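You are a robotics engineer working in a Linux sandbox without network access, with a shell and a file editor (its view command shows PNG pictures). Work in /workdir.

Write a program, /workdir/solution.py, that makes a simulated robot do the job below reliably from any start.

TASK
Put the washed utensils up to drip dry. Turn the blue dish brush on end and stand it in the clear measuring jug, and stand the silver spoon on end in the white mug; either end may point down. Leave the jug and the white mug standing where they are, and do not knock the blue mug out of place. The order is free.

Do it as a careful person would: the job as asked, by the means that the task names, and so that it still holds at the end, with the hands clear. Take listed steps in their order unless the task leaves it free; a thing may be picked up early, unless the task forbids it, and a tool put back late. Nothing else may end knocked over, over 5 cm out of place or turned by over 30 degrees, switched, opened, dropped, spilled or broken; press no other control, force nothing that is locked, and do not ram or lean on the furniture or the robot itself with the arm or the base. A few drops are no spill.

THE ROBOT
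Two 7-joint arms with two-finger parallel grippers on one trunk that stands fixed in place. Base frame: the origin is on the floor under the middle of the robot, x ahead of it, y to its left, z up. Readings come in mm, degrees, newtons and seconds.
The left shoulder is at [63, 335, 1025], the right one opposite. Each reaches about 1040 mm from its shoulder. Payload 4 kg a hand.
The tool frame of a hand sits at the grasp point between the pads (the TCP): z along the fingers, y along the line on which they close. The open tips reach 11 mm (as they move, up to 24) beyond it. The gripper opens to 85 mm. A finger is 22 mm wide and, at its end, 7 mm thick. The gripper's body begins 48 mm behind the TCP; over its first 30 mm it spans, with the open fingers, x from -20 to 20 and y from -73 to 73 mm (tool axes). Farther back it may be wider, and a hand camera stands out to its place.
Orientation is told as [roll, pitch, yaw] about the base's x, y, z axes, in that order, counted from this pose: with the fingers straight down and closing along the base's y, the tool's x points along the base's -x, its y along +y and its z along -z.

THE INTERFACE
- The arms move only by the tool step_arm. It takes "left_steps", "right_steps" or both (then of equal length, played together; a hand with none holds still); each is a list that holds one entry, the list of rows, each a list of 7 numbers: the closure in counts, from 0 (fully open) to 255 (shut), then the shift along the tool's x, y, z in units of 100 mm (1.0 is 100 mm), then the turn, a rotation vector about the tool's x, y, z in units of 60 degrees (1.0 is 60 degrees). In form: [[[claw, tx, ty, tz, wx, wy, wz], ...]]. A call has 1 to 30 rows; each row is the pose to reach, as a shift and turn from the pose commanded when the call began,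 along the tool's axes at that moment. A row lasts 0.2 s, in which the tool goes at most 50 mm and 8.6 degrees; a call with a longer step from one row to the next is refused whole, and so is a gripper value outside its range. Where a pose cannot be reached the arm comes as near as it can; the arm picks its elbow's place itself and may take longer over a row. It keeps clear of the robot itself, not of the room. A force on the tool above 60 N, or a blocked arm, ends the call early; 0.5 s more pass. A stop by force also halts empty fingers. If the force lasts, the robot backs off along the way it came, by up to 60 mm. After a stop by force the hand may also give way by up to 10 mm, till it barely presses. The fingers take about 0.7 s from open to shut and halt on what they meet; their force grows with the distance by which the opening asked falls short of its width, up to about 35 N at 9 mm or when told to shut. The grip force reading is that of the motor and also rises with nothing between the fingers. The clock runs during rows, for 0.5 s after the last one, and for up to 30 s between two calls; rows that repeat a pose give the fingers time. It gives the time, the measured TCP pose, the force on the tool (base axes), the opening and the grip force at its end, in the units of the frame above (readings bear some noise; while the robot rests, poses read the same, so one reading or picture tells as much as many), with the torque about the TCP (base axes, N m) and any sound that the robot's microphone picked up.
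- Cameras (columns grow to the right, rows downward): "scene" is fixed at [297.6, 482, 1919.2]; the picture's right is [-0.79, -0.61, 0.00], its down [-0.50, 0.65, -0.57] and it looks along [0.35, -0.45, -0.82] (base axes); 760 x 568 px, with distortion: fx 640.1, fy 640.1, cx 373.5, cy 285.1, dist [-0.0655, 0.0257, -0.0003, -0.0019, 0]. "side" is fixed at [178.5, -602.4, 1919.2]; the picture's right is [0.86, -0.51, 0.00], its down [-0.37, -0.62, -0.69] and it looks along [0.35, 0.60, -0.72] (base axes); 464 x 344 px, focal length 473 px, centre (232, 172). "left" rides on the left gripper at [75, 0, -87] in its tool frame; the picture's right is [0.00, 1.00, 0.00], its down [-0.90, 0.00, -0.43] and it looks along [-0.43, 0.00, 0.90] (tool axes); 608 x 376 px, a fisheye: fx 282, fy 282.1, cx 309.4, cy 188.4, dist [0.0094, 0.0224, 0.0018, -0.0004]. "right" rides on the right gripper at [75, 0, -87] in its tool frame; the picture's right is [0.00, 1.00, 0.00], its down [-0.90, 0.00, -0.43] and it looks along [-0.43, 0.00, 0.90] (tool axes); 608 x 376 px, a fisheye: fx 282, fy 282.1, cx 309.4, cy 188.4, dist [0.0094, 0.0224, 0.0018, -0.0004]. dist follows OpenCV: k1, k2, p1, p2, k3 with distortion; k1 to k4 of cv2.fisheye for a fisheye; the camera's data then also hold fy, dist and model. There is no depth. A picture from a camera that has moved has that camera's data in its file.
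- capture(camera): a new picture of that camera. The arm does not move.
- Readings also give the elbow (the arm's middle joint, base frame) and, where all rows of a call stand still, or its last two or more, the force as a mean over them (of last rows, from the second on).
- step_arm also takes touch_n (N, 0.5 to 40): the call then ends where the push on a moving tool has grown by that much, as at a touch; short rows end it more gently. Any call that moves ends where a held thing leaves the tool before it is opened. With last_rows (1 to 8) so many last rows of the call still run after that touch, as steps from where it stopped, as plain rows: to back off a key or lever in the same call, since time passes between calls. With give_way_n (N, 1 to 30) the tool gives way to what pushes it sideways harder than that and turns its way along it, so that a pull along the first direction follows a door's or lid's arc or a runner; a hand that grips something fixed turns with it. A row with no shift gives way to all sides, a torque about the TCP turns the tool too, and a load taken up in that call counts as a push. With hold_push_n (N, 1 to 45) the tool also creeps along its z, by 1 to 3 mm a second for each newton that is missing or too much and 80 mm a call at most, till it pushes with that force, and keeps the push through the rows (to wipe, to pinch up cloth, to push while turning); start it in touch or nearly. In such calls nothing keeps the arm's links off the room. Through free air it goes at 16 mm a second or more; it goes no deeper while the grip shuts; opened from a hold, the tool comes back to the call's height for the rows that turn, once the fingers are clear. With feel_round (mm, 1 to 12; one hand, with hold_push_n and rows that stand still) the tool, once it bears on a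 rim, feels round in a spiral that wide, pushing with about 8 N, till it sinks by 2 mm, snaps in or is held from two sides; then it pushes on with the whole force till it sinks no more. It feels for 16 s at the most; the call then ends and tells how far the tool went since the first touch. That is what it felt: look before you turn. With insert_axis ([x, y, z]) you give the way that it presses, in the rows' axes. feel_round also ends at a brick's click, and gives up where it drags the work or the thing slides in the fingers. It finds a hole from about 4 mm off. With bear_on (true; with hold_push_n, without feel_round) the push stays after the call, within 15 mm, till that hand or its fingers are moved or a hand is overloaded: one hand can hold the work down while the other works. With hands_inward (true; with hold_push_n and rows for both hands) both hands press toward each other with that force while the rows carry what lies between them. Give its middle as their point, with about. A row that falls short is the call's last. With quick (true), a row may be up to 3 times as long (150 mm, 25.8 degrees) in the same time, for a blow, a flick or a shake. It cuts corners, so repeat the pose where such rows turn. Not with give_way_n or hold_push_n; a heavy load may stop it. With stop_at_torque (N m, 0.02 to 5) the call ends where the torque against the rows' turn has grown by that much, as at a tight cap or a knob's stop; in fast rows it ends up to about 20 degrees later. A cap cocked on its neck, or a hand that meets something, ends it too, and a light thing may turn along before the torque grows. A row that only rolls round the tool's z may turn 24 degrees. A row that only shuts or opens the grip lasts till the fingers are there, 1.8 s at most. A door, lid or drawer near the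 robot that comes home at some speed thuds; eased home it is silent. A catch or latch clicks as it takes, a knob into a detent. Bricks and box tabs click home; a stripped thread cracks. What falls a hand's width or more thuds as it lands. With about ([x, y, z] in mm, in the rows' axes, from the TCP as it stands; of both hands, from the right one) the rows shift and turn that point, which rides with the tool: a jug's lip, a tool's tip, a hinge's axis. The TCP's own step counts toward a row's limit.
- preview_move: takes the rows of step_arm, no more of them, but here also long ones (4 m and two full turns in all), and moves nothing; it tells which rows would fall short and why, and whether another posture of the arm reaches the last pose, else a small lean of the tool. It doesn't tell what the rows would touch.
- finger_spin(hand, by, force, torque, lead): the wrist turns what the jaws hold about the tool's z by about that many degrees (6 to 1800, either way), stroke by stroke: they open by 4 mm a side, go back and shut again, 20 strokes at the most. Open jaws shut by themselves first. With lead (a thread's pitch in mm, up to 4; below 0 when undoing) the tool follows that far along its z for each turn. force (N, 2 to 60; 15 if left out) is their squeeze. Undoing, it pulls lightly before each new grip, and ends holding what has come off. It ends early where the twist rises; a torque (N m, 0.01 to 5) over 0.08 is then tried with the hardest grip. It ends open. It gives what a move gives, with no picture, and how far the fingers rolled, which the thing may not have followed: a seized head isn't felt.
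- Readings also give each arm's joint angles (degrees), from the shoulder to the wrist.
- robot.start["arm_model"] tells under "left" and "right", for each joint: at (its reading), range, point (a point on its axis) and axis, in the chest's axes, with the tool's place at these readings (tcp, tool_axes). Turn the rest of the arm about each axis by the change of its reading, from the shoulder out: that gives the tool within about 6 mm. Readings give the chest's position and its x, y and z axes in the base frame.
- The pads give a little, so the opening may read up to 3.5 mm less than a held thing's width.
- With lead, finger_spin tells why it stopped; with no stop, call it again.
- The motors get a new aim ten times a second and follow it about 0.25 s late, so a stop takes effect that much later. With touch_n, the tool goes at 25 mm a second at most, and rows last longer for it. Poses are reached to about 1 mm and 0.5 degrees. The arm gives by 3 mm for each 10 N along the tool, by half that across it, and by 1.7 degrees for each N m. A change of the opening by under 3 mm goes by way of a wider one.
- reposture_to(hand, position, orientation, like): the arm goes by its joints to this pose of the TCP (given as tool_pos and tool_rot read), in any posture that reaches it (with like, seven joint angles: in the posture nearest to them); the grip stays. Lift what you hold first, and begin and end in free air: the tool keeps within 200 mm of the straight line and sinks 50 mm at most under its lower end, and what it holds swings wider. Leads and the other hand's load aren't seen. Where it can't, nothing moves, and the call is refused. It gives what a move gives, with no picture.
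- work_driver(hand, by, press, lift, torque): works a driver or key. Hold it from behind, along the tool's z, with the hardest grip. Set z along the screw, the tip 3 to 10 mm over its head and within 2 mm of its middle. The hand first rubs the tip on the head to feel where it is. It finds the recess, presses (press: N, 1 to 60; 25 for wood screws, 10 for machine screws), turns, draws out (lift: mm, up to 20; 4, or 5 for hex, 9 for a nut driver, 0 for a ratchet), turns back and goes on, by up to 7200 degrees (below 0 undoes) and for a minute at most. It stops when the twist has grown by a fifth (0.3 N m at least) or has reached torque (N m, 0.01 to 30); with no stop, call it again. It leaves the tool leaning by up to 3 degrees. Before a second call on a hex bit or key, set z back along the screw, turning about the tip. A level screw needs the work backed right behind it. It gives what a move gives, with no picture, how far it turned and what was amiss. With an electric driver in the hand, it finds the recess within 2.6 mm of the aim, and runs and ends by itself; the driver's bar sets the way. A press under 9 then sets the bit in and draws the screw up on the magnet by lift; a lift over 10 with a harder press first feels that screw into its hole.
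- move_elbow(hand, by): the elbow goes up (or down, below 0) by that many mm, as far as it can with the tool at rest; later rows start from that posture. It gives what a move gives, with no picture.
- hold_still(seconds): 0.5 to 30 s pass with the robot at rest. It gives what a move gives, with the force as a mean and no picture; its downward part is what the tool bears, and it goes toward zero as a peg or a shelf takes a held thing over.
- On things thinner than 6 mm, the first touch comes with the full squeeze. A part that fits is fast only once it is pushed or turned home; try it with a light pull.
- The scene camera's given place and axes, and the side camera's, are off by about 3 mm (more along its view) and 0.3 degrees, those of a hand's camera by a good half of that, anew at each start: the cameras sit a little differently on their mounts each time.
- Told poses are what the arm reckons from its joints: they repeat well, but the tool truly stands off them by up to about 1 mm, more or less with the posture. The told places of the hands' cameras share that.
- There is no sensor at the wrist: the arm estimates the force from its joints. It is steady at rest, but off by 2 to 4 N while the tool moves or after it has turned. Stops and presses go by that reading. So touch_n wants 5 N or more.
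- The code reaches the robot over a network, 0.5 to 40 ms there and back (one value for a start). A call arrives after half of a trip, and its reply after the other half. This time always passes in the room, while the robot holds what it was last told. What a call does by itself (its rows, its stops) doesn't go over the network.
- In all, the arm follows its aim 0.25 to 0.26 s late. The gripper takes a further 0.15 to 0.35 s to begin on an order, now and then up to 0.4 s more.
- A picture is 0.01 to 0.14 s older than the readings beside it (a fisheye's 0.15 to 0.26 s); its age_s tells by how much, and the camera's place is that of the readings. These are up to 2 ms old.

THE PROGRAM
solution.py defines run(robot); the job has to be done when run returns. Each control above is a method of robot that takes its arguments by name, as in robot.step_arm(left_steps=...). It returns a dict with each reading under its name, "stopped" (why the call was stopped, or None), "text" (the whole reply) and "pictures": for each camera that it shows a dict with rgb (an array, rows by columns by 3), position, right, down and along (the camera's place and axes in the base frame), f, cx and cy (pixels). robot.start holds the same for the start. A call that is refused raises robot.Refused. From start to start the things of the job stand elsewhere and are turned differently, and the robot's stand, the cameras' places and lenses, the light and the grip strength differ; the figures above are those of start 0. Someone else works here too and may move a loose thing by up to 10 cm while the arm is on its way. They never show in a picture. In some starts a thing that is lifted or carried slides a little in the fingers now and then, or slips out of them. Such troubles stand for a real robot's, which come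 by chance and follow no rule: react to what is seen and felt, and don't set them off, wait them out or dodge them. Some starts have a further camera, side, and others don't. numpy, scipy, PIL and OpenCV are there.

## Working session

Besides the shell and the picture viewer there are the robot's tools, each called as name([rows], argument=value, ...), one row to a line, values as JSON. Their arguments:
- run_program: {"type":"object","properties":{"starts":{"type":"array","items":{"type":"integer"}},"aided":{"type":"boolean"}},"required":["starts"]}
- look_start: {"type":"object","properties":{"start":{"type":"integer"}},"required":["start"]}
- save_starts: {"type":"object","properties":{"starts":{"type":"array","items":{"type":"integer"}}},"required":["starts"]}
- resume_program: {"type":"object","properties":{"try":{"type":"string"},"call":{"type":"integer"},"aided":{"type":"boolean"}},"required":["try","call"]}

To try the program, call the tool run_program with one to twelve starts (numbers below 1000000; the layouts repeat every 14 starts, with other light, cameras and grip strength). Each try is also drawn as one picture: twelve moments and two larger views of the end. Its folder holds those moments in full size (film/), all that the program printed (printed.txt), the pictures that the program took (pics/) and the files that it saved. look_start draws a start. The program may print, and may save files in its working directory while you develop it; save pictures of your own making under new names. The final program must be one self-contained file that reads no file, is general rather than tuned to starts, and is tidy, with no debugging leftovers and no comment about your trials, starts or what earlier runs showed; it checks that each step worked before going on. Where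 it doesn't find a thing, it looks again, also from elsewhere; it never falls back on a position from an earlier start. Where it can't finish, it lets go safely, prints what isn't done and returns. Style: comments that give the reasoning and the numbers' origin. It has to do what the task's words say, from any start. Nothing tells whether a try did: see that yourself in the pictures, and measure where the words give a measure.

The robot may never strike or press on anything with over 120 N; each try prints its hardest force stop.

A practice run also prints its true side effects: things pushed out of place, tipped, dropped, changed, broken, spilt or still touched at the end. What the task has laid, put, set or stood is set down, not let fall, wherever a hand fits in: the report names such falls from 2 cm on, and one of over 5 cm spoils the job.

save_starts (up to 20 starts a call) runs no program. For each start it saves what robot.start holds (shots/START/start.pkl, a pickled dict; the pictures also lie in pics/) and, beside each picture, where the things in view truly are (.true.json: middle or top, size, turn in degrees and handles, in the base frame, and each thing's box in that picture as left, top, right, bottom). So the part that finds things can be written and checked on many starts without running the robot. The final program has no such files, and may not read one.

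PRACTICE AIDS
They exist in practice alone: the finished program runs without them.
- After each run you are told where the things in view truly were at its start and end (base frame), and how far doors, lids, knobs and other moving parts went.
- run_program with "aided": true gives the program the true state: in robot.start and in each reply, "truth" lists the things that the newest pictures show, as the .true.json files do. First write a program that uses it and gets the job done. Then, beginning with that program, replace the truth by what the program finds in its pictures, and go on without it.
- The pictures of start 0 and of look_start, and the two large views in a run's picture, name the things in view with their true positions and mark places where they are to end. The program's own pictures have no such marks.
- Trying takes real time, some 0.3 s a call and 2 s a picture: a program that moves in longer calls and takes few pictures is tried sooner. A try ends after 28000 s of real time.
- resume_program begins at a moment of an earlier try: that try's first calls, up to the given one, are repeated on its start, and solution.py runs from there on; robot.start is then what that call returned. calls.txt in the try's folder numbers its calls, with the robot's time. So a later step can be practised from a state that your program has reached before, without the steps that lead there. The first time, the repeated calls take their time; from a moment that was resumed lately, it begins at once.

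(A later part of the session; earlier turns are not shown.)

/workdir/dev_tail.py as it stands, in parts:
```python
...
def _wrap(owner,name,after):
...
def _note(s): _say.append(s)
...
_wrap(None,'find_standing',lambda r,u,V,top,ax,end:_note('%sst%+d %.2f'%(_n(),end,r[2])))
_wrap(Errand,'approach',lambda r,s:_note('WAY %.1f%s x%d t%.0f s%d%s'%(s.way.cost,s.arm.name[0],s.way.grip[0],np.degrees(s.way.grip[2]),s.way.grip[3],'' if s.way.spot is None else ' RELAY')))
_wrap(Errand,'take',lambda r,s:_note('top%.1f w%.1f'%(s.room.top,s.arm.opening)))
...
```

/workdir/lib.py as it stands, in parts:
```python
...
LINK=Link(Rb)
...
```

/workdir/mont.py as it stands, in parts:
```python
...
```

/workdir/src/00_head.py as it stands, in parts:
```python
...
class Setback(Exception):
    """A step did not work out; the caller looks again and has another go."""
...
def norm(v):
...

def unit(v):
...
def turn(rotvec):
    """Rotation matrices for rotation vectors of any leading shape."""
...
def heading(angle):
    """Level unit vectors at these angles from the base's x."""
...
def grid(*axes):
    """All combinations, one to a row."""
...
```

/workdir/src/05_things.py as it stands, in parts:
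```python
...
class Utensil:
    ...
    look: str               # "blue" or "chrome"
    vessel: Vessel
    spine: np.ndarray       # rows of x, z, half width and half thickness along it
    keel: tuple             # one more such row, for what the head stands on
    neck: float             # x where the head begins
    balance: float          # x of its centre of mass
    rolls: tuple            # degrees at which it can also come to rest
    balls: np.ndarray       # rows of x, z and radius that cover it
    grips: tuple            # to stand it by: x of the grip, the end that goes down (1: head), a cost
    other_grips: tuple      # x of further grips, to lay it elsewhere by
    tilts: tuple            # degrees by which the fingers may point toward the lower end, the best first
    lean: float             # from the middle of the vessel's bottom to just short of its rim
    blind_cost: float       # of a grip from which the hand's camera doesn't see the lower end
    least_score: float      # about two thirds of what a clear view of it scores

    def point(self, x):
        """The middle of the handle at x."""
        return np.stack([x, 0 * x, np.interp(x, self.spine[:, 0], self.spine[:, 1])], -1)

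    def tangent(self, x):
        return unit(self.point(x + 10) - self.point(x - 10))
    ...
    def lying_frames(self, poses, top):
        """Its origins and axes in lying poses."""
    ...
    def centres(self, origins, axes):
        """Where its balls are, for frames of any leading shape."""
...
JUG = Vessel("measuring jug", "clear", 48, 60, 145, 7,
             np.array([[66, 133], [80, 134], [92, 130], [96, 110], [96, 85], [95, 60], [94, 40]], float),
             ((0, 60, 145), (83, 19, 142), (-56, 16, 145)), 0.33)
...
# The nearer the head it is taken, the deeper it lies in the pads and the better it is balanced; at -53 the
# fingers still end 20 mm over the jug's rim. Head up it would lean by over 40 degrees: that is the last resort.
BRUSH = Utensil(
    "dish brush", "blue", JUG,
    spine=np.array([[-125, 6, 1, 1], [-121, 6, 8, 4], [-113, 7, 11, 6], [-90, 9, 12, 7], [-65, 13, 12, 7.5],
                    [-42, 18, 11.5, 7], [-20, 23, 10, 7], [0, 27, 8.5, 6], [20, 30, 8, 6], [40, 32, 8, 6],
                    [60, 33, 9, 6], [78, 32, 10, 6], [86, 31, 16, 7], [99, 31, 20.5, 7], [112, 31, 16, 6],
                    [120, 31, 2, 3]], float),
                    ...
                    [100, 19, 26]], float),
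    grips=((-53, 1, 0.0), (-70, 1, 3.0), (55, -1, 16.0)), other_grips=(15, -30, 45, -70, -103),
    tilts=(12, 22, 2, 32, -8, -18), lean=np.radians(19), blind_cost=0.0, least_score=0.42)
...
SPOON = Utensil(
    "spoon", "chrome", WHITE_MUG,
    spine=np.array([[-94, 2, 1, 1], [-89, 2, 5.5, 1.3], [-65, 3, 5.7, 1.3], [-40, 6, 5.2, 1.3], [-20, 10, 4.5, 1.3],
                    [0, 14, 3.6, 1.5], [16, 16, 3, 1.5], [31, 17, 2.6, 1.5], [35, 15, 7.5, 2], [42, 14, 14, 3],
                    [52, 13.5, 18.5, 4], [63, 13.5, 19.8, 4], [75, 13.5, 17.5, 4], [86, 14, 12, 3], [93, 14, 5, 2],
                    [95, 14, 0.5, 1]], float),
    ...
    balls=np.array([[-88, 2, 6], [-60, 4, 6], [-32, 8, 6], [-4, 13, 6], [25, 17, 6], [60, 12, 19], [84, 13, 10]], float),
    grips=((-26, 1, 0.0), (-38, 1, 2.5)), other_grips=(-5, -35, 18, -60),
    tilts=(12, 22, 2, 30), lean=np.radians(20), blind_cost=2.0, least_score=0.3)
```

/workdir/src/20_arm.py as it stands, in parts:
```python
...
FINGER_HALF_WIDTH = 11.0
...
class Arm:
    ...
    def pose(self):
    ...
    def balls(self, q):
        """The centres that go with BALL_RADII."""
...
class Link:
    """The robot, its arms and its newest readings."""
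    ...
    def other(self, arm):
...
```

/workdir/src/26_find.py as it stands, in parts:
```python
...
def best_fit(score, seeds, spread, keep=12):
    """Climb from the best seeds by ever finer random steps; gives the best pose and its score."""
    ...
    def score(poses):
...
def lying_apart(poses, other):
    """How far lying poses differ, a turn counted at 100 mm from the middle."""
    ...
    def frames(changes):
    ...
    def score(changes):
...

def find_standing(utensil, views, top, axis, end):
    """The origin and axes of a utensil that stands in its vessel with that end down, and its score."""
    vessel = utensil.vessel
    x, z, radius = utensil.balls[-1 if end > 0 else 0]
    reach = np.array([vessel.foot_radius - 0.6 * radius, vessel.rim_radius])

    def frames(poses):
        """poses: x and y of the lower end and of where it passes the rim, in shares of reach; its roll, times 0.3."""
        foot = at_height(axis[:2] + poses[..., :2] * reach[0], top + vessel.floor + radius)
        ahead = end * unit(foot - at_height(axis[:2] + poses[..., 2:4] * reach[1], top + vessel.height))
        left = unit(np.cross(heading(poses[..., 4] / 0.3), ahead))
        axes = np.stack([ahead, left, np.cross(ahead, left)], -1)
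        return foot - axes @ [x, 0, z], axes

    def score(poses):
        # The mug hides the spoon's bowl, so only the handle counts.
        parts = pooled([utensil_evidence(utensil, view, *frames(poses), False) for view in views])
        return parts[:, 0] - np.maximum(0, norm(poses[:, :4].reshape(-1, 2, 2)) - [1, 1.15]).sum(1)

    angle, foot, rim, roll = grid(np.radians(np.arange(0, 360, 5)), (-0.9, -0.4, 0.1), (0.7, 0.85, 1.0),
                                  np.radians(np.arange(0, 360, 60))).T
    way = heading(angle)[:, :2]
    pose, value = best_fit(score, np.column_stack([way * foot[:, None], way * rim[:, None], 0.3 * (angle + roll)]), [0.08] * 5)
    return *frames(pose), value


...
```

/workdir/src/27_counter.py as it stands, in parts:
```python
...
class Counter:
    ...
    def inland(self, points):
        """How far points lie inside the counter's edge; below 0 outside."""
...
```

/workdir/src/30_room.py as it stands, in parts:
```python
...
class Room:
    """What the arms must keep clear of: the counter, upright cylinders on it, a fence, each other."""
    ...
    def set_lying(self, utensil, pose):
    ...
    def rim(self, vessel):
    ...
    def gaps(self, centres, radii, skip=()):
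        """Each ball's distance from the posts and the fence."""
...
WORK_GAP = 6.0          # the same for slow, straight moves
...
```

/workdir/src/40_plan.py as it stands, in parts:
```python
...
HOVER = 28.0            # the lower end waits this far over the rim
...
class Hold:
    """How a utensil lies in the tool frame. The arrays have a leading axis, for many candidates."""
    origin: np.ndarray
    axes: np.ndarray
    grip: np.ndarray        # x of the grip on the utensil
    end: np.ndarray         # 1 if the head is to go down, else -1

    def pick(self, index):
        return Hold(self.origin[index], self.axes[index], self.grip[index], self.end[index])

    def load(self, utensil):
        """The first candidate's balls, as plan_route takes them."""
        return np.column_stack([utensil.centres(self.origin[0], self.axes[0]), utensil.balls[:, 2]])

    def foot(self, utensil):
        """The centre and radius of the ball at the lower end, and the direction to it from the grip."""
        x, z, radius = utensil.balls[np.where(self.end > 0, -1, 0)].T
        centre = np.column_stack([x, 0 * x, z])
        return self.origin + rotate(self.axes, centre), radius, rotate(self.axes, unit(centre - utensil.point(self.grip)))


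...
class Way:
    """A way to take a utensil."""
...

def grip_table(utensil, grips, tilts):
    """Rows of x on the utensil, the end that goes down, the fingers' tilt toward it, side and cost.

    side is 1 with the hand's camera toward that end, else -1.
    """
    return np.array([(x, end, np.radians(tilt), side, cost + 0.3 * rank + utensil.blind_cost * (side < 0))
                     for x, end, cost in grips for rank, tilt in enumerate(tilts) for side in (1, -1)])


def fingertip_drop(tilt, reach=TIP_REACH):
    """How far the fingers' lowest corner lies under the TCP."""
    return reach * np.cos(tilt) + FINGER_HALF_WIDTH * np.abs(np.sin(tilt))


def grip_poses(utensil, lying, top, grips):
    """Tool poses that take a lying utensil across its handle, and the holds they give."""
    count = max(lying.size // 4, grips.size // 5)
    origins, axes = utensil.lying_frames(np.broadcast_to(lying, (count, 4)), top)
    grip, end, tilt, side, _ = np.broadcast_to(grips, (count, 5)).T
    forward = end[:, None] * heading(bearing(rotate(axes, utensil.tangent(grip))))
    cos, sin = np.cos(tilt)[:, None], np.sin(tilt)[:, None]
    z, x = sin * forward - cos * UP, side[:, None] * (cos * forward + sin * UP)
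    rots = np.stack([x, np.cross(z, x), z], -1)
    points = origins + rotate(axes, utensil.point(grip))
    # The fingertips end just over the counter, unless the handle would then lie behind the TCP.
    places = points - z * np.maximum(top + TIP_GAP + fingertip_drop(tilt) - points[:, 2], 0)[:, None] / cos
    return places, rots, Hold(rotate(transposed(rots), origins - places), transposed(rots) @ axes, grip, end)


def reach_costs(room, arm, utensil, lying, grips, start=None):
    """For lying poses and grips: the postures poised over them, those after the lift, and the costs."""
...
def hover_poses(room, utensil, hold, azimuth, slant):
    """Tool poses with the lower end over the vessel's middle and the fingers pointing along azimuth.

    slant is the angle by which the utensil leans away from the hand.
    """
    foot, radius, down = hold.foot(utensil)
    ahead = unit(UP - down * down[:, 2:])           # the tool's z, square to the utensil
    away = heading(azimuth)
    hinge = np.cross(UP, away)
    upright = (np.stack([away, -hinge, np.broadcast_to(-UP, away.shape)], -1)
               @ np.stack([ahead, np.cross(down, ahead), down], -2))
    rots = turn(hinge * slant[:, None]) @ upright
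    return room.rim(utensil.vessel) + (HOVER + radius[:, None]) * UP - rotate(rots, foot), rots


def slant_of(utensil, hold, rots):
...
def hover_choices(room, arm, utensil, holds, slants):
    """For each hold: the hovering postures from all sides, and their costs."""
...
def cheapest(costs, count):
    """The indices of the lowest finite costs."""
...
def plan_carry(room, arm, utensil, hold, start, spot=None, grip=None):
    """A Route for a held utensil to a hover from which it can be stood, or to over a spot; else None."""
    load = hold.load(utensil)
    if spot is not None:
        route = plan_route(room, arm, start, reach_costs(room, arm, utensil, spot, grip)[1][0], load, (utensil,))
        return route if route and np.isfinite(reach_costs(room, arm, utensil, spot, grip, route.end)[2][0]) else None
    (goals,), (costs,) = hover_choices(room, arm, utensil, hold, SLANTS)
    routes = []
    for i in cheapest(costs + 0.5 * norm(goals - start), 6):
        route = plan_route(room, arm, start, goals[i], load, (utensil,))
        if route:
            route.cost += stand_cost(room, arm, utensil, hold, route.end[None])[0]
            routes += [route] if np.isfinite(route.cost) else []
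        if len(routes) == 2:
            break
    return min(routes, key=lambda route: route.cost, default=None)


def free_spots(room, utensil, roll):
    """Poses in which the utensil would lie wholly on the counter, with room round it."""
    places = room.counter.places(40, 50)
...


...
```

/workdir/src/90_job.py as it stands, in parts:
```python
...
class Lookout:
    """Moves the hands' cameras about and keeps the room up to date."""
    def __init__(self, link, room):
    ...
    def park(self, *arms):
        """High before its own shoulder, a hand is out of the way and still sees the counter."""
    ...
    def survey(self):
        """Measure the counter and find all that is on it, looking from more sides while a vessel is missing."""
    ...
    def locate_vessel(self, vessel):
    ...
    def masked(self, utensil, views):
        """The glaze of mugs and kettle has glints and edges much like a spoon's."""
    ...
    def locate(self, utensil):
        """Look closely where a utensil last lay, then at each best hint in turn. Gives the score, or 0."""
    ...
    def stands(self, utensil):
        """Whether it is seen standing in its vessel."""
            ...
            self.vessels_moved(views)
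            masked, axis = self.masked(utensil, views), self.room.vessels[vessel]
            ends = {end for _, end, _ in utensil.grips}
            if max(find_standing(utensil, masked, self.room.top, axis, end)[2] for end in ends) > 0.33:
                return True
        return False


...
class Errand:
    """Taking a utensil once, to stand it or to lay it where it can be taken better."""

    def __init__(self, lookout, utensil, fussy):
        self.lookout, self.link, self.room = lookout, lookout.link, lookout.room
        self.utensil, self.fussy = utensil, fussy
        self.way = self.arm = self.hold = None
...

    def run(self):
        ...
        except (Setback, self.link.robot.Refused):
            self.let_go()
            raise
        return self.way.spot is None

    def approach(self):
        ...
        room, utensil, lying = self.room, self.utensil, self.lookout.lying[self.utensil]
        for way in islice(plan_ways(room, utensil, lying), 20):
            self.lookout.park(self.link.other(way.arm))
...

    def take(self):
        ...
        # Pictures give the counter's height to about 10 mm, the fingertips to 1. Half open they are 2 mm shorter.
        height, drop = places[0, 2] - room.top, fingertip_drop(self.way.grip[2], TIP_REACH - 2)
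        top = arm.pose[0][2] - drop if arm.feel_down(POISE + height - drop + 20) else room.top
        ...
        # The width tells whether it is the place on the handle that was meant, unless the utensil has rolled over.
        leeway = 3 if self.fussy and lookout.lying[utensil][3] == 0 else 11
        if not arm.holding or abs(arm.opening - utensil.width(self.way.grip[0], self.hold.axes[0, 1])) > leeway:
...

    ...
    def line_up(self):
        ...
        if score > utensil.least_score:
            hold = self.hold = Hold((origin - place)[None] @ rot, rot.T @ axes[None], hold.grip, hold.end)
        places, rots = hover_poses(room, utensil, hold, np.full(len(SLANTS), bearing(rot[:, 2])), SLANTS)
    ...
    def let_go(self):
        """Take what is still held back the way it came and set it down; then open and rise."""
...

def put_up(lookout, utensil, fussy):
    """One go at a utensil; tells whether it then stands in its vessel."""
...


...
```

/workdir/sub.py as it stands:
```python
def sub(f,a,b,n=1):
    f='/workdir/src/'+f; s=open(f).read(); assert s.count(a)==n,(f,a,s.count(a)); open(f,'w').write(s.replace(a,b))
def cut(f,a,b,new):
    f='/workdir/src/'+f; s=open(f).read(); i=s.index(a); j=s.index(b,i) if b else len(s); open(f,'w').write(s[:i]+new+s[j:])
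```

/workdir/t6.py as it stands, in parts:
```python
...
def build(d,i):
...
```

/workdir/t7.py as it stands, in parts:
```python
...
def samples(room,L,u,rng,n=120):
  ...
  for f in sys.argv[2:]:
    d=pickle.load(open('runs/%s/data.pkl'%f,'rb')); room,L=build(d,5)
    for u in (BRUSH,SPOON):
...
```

View /workdir/v/a.png

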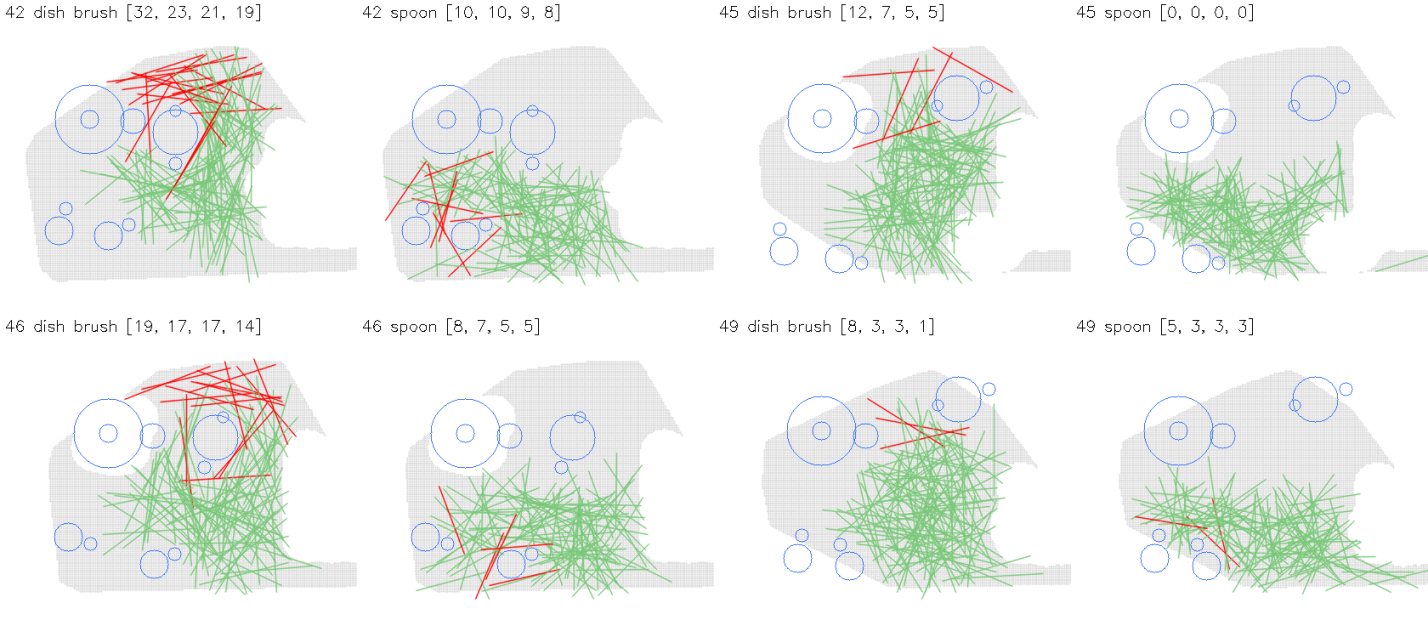

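```bash
cd /workdir; cat > t9.py <<'E'
from lib import *
import lib
from t6 import build
from t7 import samples
rng=np.random.default_rng(0)
for f in sys.argv[1:]:
    d=pickle.load(open('runs/%s/data.pkl'%f,'rb')); room,L=build(d,5); posts=dict(room.posts)
    for u in (BRUSH,SPOON):
        room.posts={k:v for k,v in posts.items() if k not in(BRUSH,SPOON)}
        S=samples(room,L,u,rng,400); J=room.vessels[JUG][:2]; S=S[S[:,0]<J[0]+10]
        c=u.centres(*u.lying_frames(S,910.)); hug=room.gaps(c,u.balls[:,2],(u,)).min(1)<12
        best=np.full(len(S),np.inf); left=[]
        for xs,tl,gap in ((u.other_grips,(0,15,-15,30,-30,45,-45),6),((-112,-85,-50,58) if u is BRUSH else (-82,26),(0,15,-15,30,-30,45,-45),6),(u.other_grips,(58,-58),6),
                          (u.other_grips+((-112,58) if u is BRUSH else (-82,26)),(0,15,-15,30,-30,45,-45),0),(u.other_grips+((-112,58) if u is BRUSH else (-82,26)),(0,15,-15,30,-30,45,-45),-6)):
            lib.WORK_GAP=gap; G=grip_table(u,[(x,1,0) for x in xs],tl)
            for arm in LINK.arms:
              for g in np.array_split(G,len(G)//8):
                todo=np.where(np.isinf(best))[0]
                if len(todo): best[todo]=reach_costs(room,arm,u,np.repeat(S[todo],len(g),0),np.tile(g,(len(todo),1)))[2].reshape(len(todo),-1).min(1)
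            left.append((int(np.isinf(best[~hug]).sum()),int(np.isinf(best[hug]).sum())))
        print(f,u.name,'free',(~hug).sum(),'hug',hug.sum(),left,flush=True)
E
export OMP_NUM_THREADS=1; time (python3 t9.py 020_start42 020_start45 020_start47 > v/o1 2>&1 & python3 t9.py 020_start46 020_start49 020_start44 > v/o2 2>&1; wait); cat v/o1 v/o2
```

```text
020_start42 dish brush free 136 hug 52 [(6, 11), (4, 7), (4, 7), (3, 6), (1, 6)]
020_start42 spoon free 310 hug 85 [(15, 22), (10, 18), (10, 18), (5, 13), (2, 5)]
020_start45 dish brush free 326 hug 66 [(17, 15), (16, 12), (16, 12), (16, 12), (15, 11)]
020_start45 spoon free 268 hug 41 [(1, 1), (0, 1), (0, 1), (0, 0), (0, 0)]
020_start47 dish brush free 197 hug 75 [(9, 8), (6, 7), (6, 7), (3, 3), (0, 1)]
020_start47 spoon free 331 hug 64 [(3, 8), (0, 2), (0, 2), (0, 2), (0, 1)]
020_start46 dish brush free 245 hug 95 [(5, 9), (2, 8), (1, 8), (1, 7), (1, 5)]
020_start46 spoon free 323 hug 77 [(6, 14), (3, 7), (3, 7), (1, 1), (0, 0)]
020_start49 dish brush free 350 hug 50 [(21, 12), (21, 12), (19, 12), (17, 12), (17, 12)]
020_start49 spoon free 308 hug 50 [(4, 4), (2, 2), (2, 2), (1, 0), (0, 0)]
020_start44 dish brush free 238 hug 105 [(5, 17), (4, 13), (4, 13), (4, 9), (1, 6)]
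020_start44 spoon free 300 hug 58 [(5, 9), (4, 6), (4, 6), (4, 6), (0, 5)]
real	0m55.778s
user	1m38.142s
sys	0m1.950s
```

```bash
cd /workdir; cat > ed.py <<'E'
from sub import *
sub('05_things.py','other_grips=(15, -30, 45, -70, -103)','other_grips=(15, -30, 40, 58, -65, -90, -110)')
sub('05_things.py','other_grips=(-5, -35, 18, -60)','other_grips=(-5, 10, 24, -35, -60, -82)')
cut('40_plan.py','def grip_table','def fingertip_drop','''def grip_table(utensil, grips, tilts, skews=(0,)):
    """Rows of x on the utensil, the end that goes down, the fingers' tilt toward it, side, skew and cost.

    side is 1 with the hand's camera toward that end, else -1. Fingers that close askew swing the utensil into line.
    """
    return np.array([(x, end, np.radians(tilt), side, np.radians(skew),
                      cost + 0.3 * rank + utensil.blind_cost * (side < 0) + abs(skew) / 5)
                     for x, end, cost in grips for rank, tilt in enumerate(tilts) for side in (1, -1) for skew in skews])


def grip_costs(arm, grips, failed):
    """A place at which this arm's hold has failed costs 1 more each time, so that others get their turn."""
    return grips[:, 5] + [failed.count((arm, x)) for x in grips[:, 0]]


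def squared(grip):
    """The same grip once the utensil has swung into line."""
    return grip * [1, 1, 1, 1, 0, 1]


def swung(lying, x, angles):
    """Lying poses turned about the place x on the utensil."""
    poses = lying + np.outer(angles, [0, 0, 1, 0])
    poses[:, :2] += x[:, None] * (heading(lying[..., 2]) - heading(poses[:, 2]))[:, :2]
    return poses


''')
sub('40_plan.py','''    count = max(lying.size // 4, grips.size // 5)
    origins, axes = utensil.lying_frames(np.broadcast_to(lying, (count, 4)), top)
    grip, end, tilt, side, _ = np.broadcast_to(grips, (count, 5)).T
''','''    grip, end, tilt, side, skew, _ = np.broadcast_to(grips, (max(lying.size // 4, grips.size // 6), 6)).T
    origins, axes = utensil.lying_frames(swung(lying, grip, skew), top)
''')
sub('40_plan.py','''    if spot is not None:
        route =''','''    if spot is not None:
        grip = squared(grip)
        route =''')
cut('40_plan.py','def free_spots',None,'''def lying_gaps(room, utensil, poses):
    """For each of its balls in lying poses: how far it is from other things, and how far inside the counter's edge."""
    centres = utensil.centres(*utensil.lying_frames(poses, room.top))
    return room.gaps(centres, utensil.balls[:, 2], (utensil,)), room.counter.inland(centres)


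def free_spots(room, utensil, roll):
    """Poses in which the utensil would lie wholly on the counter, with room round it."""
    places = room.counter.places(40, 50)
    index, yaw = grid(np.arange(len(places)), np.radians(np.arange(0, 360, 30))).T
    spots = np.column_stack([places[index.astype(int)], yaw, np.full(len(yaw), roll)])
    return spots[np.minimum(*lying_gaps(room, utensil, spots)).min(1) > 35]


def relay_grips(room, utensil, lying):
    """All grips by which it could be laid elsewhere; the farther from its balance, the likelier it droops."""
    # At a skew of 25 degrees, the brush's handle just fits between the fingers.
    grips = grip_table(utensil, [(x, 1, ((x - utensil.balance) / 45) ** 2) for x in utensil.other_grips],
                       (0, 15, -15, 30, -30, 45, -45), (0, 25, -25))
    gaps = np.array([lying_gaps(room, utensil, swung(lying, grips[:, 0], share * grips[:, 4]))[0] for share in (0, 0.5, 1)])
    return grips[(gaps >= np.minimum(gaps[0], WORK_GAP)).all((0, 2))]


def plan_relays(room, utensil, lying, failed, standing):
    """Ways to lay the utensil where it can be taken better. standing: for each arm, grips and their costs."""
    spots = free_spots(room, utensil, lying[3])
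    if not len(spots):
        return []
    onward = np.full(len(spots), np.inf)
    for arm, grips, costs in standing:
        for side in (1, -1):
            for i in cheapest(np.where(grips[:, 3] == side, costs, np.inf), 2):
                onward = np.minimum(onward, costs[i] + reach_costs(room, arm, utensil, spots, grips[i])[2])
    # A short way leaves it less time to slip, and mid-counter it is safest from being pushed off.
    onward += lying_apart(spots, lying) / 300 + np.maximum(0, 130 - room.counter.inland(spots)) / 100
    best = cheapest(onward, 150)
    grips, ways = relay_grips(room, utensil, lying), []
    for arm in room.link.arms if len(best) else ():
        poised, lifted, costs = reach_costs(room, arm, utensil, lying, grips)
        costs += grip_costs(arm, grips, failed)
        for i in cheapest(costs, 6):
            _, there, laying = reach_costs(room, arm, utensil, spots[best], squared(grips[i]))
            # A second pick is a second chance for things to go wrong: 3 more.
            totals = 3 + costs[i] + 0.3 * norm(there - lifted[i]) + laying + onward[best]
            ways += [Way(totals[k], arm, grips[i], poised[i], spots[best[k]]) for k in cheapest(totals, 2)]
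    return ways


def plan_ways(room, utensil, lying, failed):
    """Ways to take a lying utensil, the best first. failed lists the arm and the x of each hold that failed."""
    grips = grip_table(utensil, utensil.grips, utensil.tilts)
    holds = grip_poses(utensil, lying, room.top, grips)[2]
    ways, standing = [], []
    for arm in room.link.arms:
        poised, lifted, costs = reach_costs(room, arm, utensil, lying, grips)
        # The slants are kept in reserve, for when it turns in the fingers.
        hovering, stand_costs = hover_choices(room, arm, utensil, holds, [0.0])
        stand_costs += grip_costs(arm, grips, failed)[:, None]
        costs += (stand_costs + 0.5 * norm(hovering - lifted[:, None])).min(1)
        ways += [Way(costs[i], arm, grips[i], poised[i]) for i in cheapest(costs, 6)]
        standing.append((arm, grips, stand_costs.min(1)))
    # Laying it elsewhere first hardly ever costs under 7, so that is only worked out when needed.
    yield from sorted((way for way in ways if way.cost < 7), key=lambda way: way.cost)
    others = [way for way in ways if way.cost >= 7] + plan_relays(room, utensil, lying, failed, standing)
    yield from sorted(others, key=lambda way: way.cost)
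''')
sub('90_job.py','''    def __init__(self, lookout, utensil, fussy):''','''    def __init__(self, lookout, utensil, failed):''')
sub('90_job.py','self.utensil, self.fussy = utensil, fussy','self.utensil, self.failed = utensil, failed')
sub('90_job.py','''            self.let_go()
            raise''','''            if self.hold:
                self.failed.append((self.arm, self.way.grip[0]))
            self.let_go()
            raise''')
sub('90_job.py','islice(plan_ways(room, utensil, lying), 20)','islice(plan_ways(room, utensil, lying, self.failed), 30)')
sub('90_job.py','leeway = 3 if self.fussy and','leeway = 3 if len(self.failed) < 2 and')
cut('90_job.py','def put_up',None,'''def put_up(lookout, utensil, failed):
    """One go at a utensil; tells whether it then stands in its vessel."""
    lookout.locate_vessel(utensil.vessel)
    if lookout.locate(utensil) and not Errand(lookout, utensil, failed).run():
        return False
    if lookout.stands(utensil):
        return True
    raise Setback(f"the {utensil.name} is seen neither on the counter nor in the {utensil.vessel.name}")


def run(robot):
    link = Link(robot)
    room = Room(link)
    lookout = Lookout(link, room)
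    # The brush goes first: the jug is reached over the mugs, where a standing spoon would be in the way.
    # But one utensil may lie in the other's way, so after three setbacks the other gets a turn.
    setbacks, failed, standing = {BRUSH: 0, SPOON: 0}, {BRUSH: [], SPOON: []}, []
    for _ in range(24):
        if len(standing) == len(setbacks):
            break
        utensil = min((utensil for utensil in setbacks if utensil not in standing), key=lambda utensil: setbacks[utensil] // 3)
        try:
            if not room.counter:
                lookout.survey()
            if put_up(lookout, utensil, failed[utensil]):
                # Work on this one might have upset the other.
                standing = [other for other in standing if lookout.stands(other)] + [utensil]
        except (Setback, robot.Refused) as setback:
            print(f"Setback: {setback}")
            setbacks[utensil] += 1
    try:
        lookout.park(*link.arms)
    except (Setback, robot.Refused) as setback:
        print(f"The arms could not be parked: {setback}")
    for utensil in setbacks:
        where = f"standing in the {utensil.vessel.name}"
        print(f"Done: the {utensil.name} is {where}." if utensil in standing else f"Not done: the {utensil.name} is not seen {where}.")
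''')
E
python3 ed.py
sed -i "s/'' if s.way.spot is None else ' RELAY'/'' if s.way.spot is None else ' RELAY k%.0f'%np.degrees(s.way.grip[4])/" dev_tail.py
cat >> dev_tail.py <<'E'
_wrap(Errand,'line_up',lambda r,s:_note('sl%.0f'%np.degrees(slant_of(s.utensil,s.hold,s.arm.pose[1][None]))[0] if r else 'recarry'))
E
cat > t5.py <<'E'
from lib import *
from t6 import build
import itertools
def show(tag,room,u,L):
    t0=time.time(); out=''
    for w in itertools.islice(plan_ways(room,u,L,[]),3):
        _,lifted,c=reach_costs(room,w.arm,u,L,w.grip); r=plan_carry(room,w.arm,u,grip_poses(u,L,910,w.grip)[2],lifted[0],w.spot,w.grip)
        out+=' | %.1f%s x%d t%.0f s%d k%.0f%s/%.1f'%(w.cost,w.arm.name[0],w.grip[0],np.degrees(w.grip[2]),w.grip[3],np.degrees(w.grip[4]),'' if w.spot is None else ' RELAY',getattr(r,'cost',99))
    print(tag,u.name[:5],'%.0fs'%(time.time()-t0),out,flush=True)
for a in sys.argv[1:]:
    f,i=a.split(':'); d=pickle.load(open('runs/%s/data.pkl'%f,'rb')); room,L=build(d,int(i)); LINK.latest=d[0]['latest']
    if int(i)>10: L[BRUSH][3]=np.radians(140); room.set_lying(BRUSH,L[BRUSH])
    show(a,room,BRUSH,L[BRUSH])
E
export OMP_NUM_THREADS=1; time (python3 t5.py 020_start42:7 020_start42:16 020_start42:26 020_start44:7 > v/o1 2>&1 & python3 t5.py 020_start46:7 020_start49:7 020_start48:7 > v/o2 2>&1; wait); cat v/o1 v/o2; sh mk.sh
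```

```text
020_start42:7 dish  4s  | 8.9r x40 t-15 s-1 k0 RELAY/4.2 | 9.2r x15 t-15 s-1 k0 RELAY/5.0 | 9.3r x40 t-15 s-1 k0 RELAY/4.9
020_start42:16 dish  3s  | 15.5r x58 t-45 s-1 k0 RELAY/7.8 | 16.4l x58 t-15 s-1 k25 RELAY/4.8 | 16.5l x40 t-30 s-1 k25 RELAY/4.4
020_start42:26 dish  4s  | 15.4r x58 t-45 s-1 k0 RELAY/7.8 | 16.2l x40 t-30 s-1 k25 RELAY/4.4 | 16.9l x15 t-45 s-1 k25 RELAY/4.6
020_start44:7 dish  4s  | 7.8l x15 t15 s1 k0 RELAY/3.7 | 7.9l x40 t15 s1 k0 RELAY/3.8 | 8.1l x40 t15 s1 k0 RELAY/3.8
020_start46:7 dish  3s  | 7.8r x15 t0 s-1 k0 RELAY/5.2 | 7.9r x15 t0 s1 k0 RELAY/4.6 | 7.9r x40 t0 s1 k0 RELAY/4.5
020_start49:7 dish  4s  | 8.4r x-70 t2 s-1 k0/7.5 | 11.3r x15 t0 s-1 k0 RELAY/2.1 | 11.3r x15 t0 s1 k0 RELAY/2.0
020_start48:7 dish  4s  | 7.3l x40 t30 s1 k0 RELAY/2.1 | 7.4r x40 t0 s-1 k0 RELAY/2.3 | 7.5r x40 t0 s1 k0 RELAY/2.3
1659 solution.py
real	0m19.358s
user	0m27.903s
sys	0m1.209s
```

```bash
cd /workdir; cat > ed.py <<'E'
from sub import *
sub('05_things.py','grips=((-53, 1, 0.0), (-70, 1, 3.0), (55, -1, 16.0)), ','grips=((-53, 0.0), (-70, 3.0)), ')
sub('05_things.py','grips=((-26, 1, 0.0), (-38, 1, 2.5)), other_grips=(-5, 10, 24, -35, -60, -82)','grips=((-26, 0.0), (-38, 2.5)), other_grips=(-5, 18, -35, -60, -82)')
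sub('05_things.py','# to stand it by: x of the grip, the end that goes down (1: head), a cost','# to stand it by, head down: x of each grip, and a cost')
sub('05_things.py','may point toward the lower end','may point toward the head')
sub('05_things.py',"doesn't see the lower end","doesn't see the head")
sub('05_things.py','''Head up it would lean by over 40 degrees: that is the last resort.''','''It goes head down, since head up it would lean by over 40 degrees.''')
sub('26_find.py','''def find_standing(utensil, views, top, axis, end):
    """The origin and axes of a utensil that stands in its vessel with that end down, and its score."""
    vessel = utensil.vessel
    x, z, radius = utensil.balls[-1 if end > 0 else 0]''','''def standing_score(utensil, views, top, axis):
    """How well the views show a utensil head down in its vessel, leaning any way."""
    vessel = utensil.vessel
    x, z, radius = utensil.balls[-1]''')
sub('26_find.py','ahead = end * unit(','ahead = unit(')
sub('26_find.py','''    pose, value = best_fit(score, np.column_stack([way * foot[:, None], way * rim[:, None], 0.3 * (angle + roll)]), [0.08] * 5)
    return *frames(pose), value''','''    return best_fit(score, np.column_stack([way * foot[:, None], way * rim[:, None], 0.3 * (angle + roll)]), [0.08] * 5)[1]''')
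sub('90_job.py','''            masked, axis = self.masked(utensil, views), self.room.vessels[vessel]
            ends = {end for _, end, _ in utensil.grips}
            if max(find_standing(utensil, masked, self.room.top, axis, end)[2] for end in ends) > 0.33:''','''            if standing_score(utensil, self.masked(utensil, views), self.room.top, self.room.vessels[vessel]) > 0.33:''')
sub('90_job.py','hold.grip, hold.end)','hold.grip)')
sub('40_plan.py','''    end: np.ndarray         # 1 if the head is to go down, else -1
''','')
sub('40_plan.py',', self.grip[index], self.end[index])',', self.grip[index])')
sub('40_plan.py','''        x, z, radius = utensil.balls[np.where(self.end > 0, -1, 0)].T
        centre = np.column_stack([x, 0 * x, z])
''','''        x, z, radius = utensil.balls[-1]
        centre = np.array([x, 0, z])
''')
sub('40_plan.py','(HOVER + radius[:, None])','(HOVER + radius)')
sub('40_plan.py','''    """Rows of x on the utensil, the end that goes down, the fingers' tilt toward it, side, skew and cost.

    side is 1 with the hand's camera toward that end, else -1. Fingers that close askew swing the utensil into line.
    """
    return np.array([(x, end, np.radians(tilt), side, np.radians(skew),
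                      cost + 0.3 * rank + utensil.blind_cost * (side < 0) + abs(skew) / 5)
                     for x, end, cost in grips for''','''    """Rows of x on the utensil, the fingers' tilt toward its head, side, skew and cost.

    side is 1 with the hand's camera toward the head, else -1. Fingers that close askew swing the utensil into line.
    """
    return np.array([(x, np.radians(tilt), side, np.radians(skew),
                      cost + 0.3 * rank + utensil.blind_cost * (side < 0) + abs(skew) / 5)
                     for x, cost in grips for''')
sub('40_plan.py','grips[:, 5] +','grips[:, -1] +')
sub('40_plan.py','[1, 1, 1, 1, 0, 1]','[1, 1, 1, 0, 1]')
sub('40_plan.py','''grip, end, tilt, side, skew, _ = np.broadcast_to(grips, (max(lying.size // 4, grips.size // 6), 6)).T''','''grip, tilt, side, skew, _ = np.broadcast_to(grips, (max(lying.size // 4, grips.size // 5), 5)).T''')
sub('40_plan.py','forward = end[:, None] * heading','forward = heading')
sub('40_plan.py','@ axes, grip, end)','@ axes, grip)')
sub('40_plan.py','[(x, 1, ((x -','[(x, ((x -')
sub('40_plan.py','''    gaps = np.array([lying_gaps(room, utensil, swung(lying, grips[:, 0], share * grips[:, 4]))[0] for share in (0, 0.5, 1)])
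    return grips[(gaps >= np.minimum(gaps[0], WORK_GAP)).all((0, 2))]''','''    x, tilt, _, skew, _ = grips.T
    short_of_head = x + FINGER_HALF_WIDTH + 1.6 * utensil.middle * np.maximum(0, np.tan(-tilt)) <= utensil.neck
    gaps = np.array([lying_gaps(room, utensil, swung(lying, x, share * skew))[0] for share in (0, 0.5, 1)])
    return grips[short_of_head & (gaps >= np.minimum(gaps[0], WORK_GAP)).all((0, 2))]''')
sub('40_plan.py','grips[:, 3] == side','grips[:, 2] == side')
sub('90_job.py','fingertip_drop(self.way.grip[2]','fingertip_drop(self.way.grip[1]')
E
python3 ed.py
sed -i "s/np.degrees(s.way.grip\[2\]),s.way.grip\[3\]/np.degrees(s.way.grip[1]),s.way.grip[2]/; s/np.degrees(s.way.grip\[4\])/np.degrees(s.way.grip[3])/; s/^_wrap(None,'find_standing'.*/_wrap(None,'standing_score',lambda r,u,*a:_note('%sst%s %.2f'%(_n(),u.name[0],r)))/" dev_tail.py
sed -i "s/np.degrees(w.grip\[2\]),w.grip\[3\],np.degrees(w.grip\[4\])/np.degrees(w.grip[1]),w.grip[2],np.degrees(w.grip[3])/" t5.py
grep -n "\.end\b\|grip\[" src/*.py | cut -c1-140
export OMP_NUM_THREADS=1; time (python3 t5.py 020_start42:7 020_start42:16 > v/o1 2>&1 & python3 t5.py 020_start46:7 020_start49:7 > v/o2 2>&1; wait); cat v/o1 v/o2; sh mk.sh
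```

```text
src/40_plan.py:19:        return Hold(self.origin[index], self.axes[index], self.grip[index])
src/40_plan.py:172:        return route if route and np.isfinite(reach_costs(room, arm, utensil, spot, grip, route.end)[2][0]) else None
src/40_plan.py:178:            route.cost += stand_cost(room, arm, utensil, hold, route.end[None])[0]
src/90_job.py:182:                self.failed.append((self.arm, self.way.grip[0]))
src/90_job.py:195:            _, lifted, cost = reach_costs(room, way.arm, utensil, lying, way.grip, route.end)
src/90_job.py:212:        height, drop = places[0, 2] - room.top, fingertip_drop(self.way.grip[1], TIP_REACH - 2)
src/90_job.py:220:        if not arm.holding or abs(arm.opening - utensil.width(self.way.grip[0], self.hold.axes[0, 1])) > leeway:
src/90_job.py:263:        expected = place + rot @ hold.origin[0], rot @ hold.axes[0], hold.grip[0], arm.opening * rot[:, 1]
020_start42:7 dish  4s  | 8.9r x40 t-15 s-1 k0 RELAY/4.2 | 9.2r x15 t-15 s-1 k0 RELAY/5.0 | 9.3r x40 t-15 s-1 k0 RELAY/4.9
020_start42:16 dish  4s  | 16.5l x40 t-30 s-1 k25 RELAY/4.4 | 17.0l x15 t-45 s-1 k25 RELAY/4.6 | 17.9l x40 t-30 s1 k25 RELAY/99.0
020_start46:7 dish  4s  | 7.8r x15 t0 s-1 k0 RELAY/5.2 | 7.9r x15 t0 s1 k0 RELAY/4.6 | 7.9r x40 t0 s1 k0 RELAY/4.5
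020_start49:7 dish  4s  | 8.4r x-70 t2 s-1 k0/7.5 | 11.3r x15 t0 s-1 k0 RELAY/2.1 | 11.3r x15 t0 s1 k0 RELAY/2.0
1657 solution.py
real	0m9.992s
user	0m15.140s
sys	0m0.670s
```

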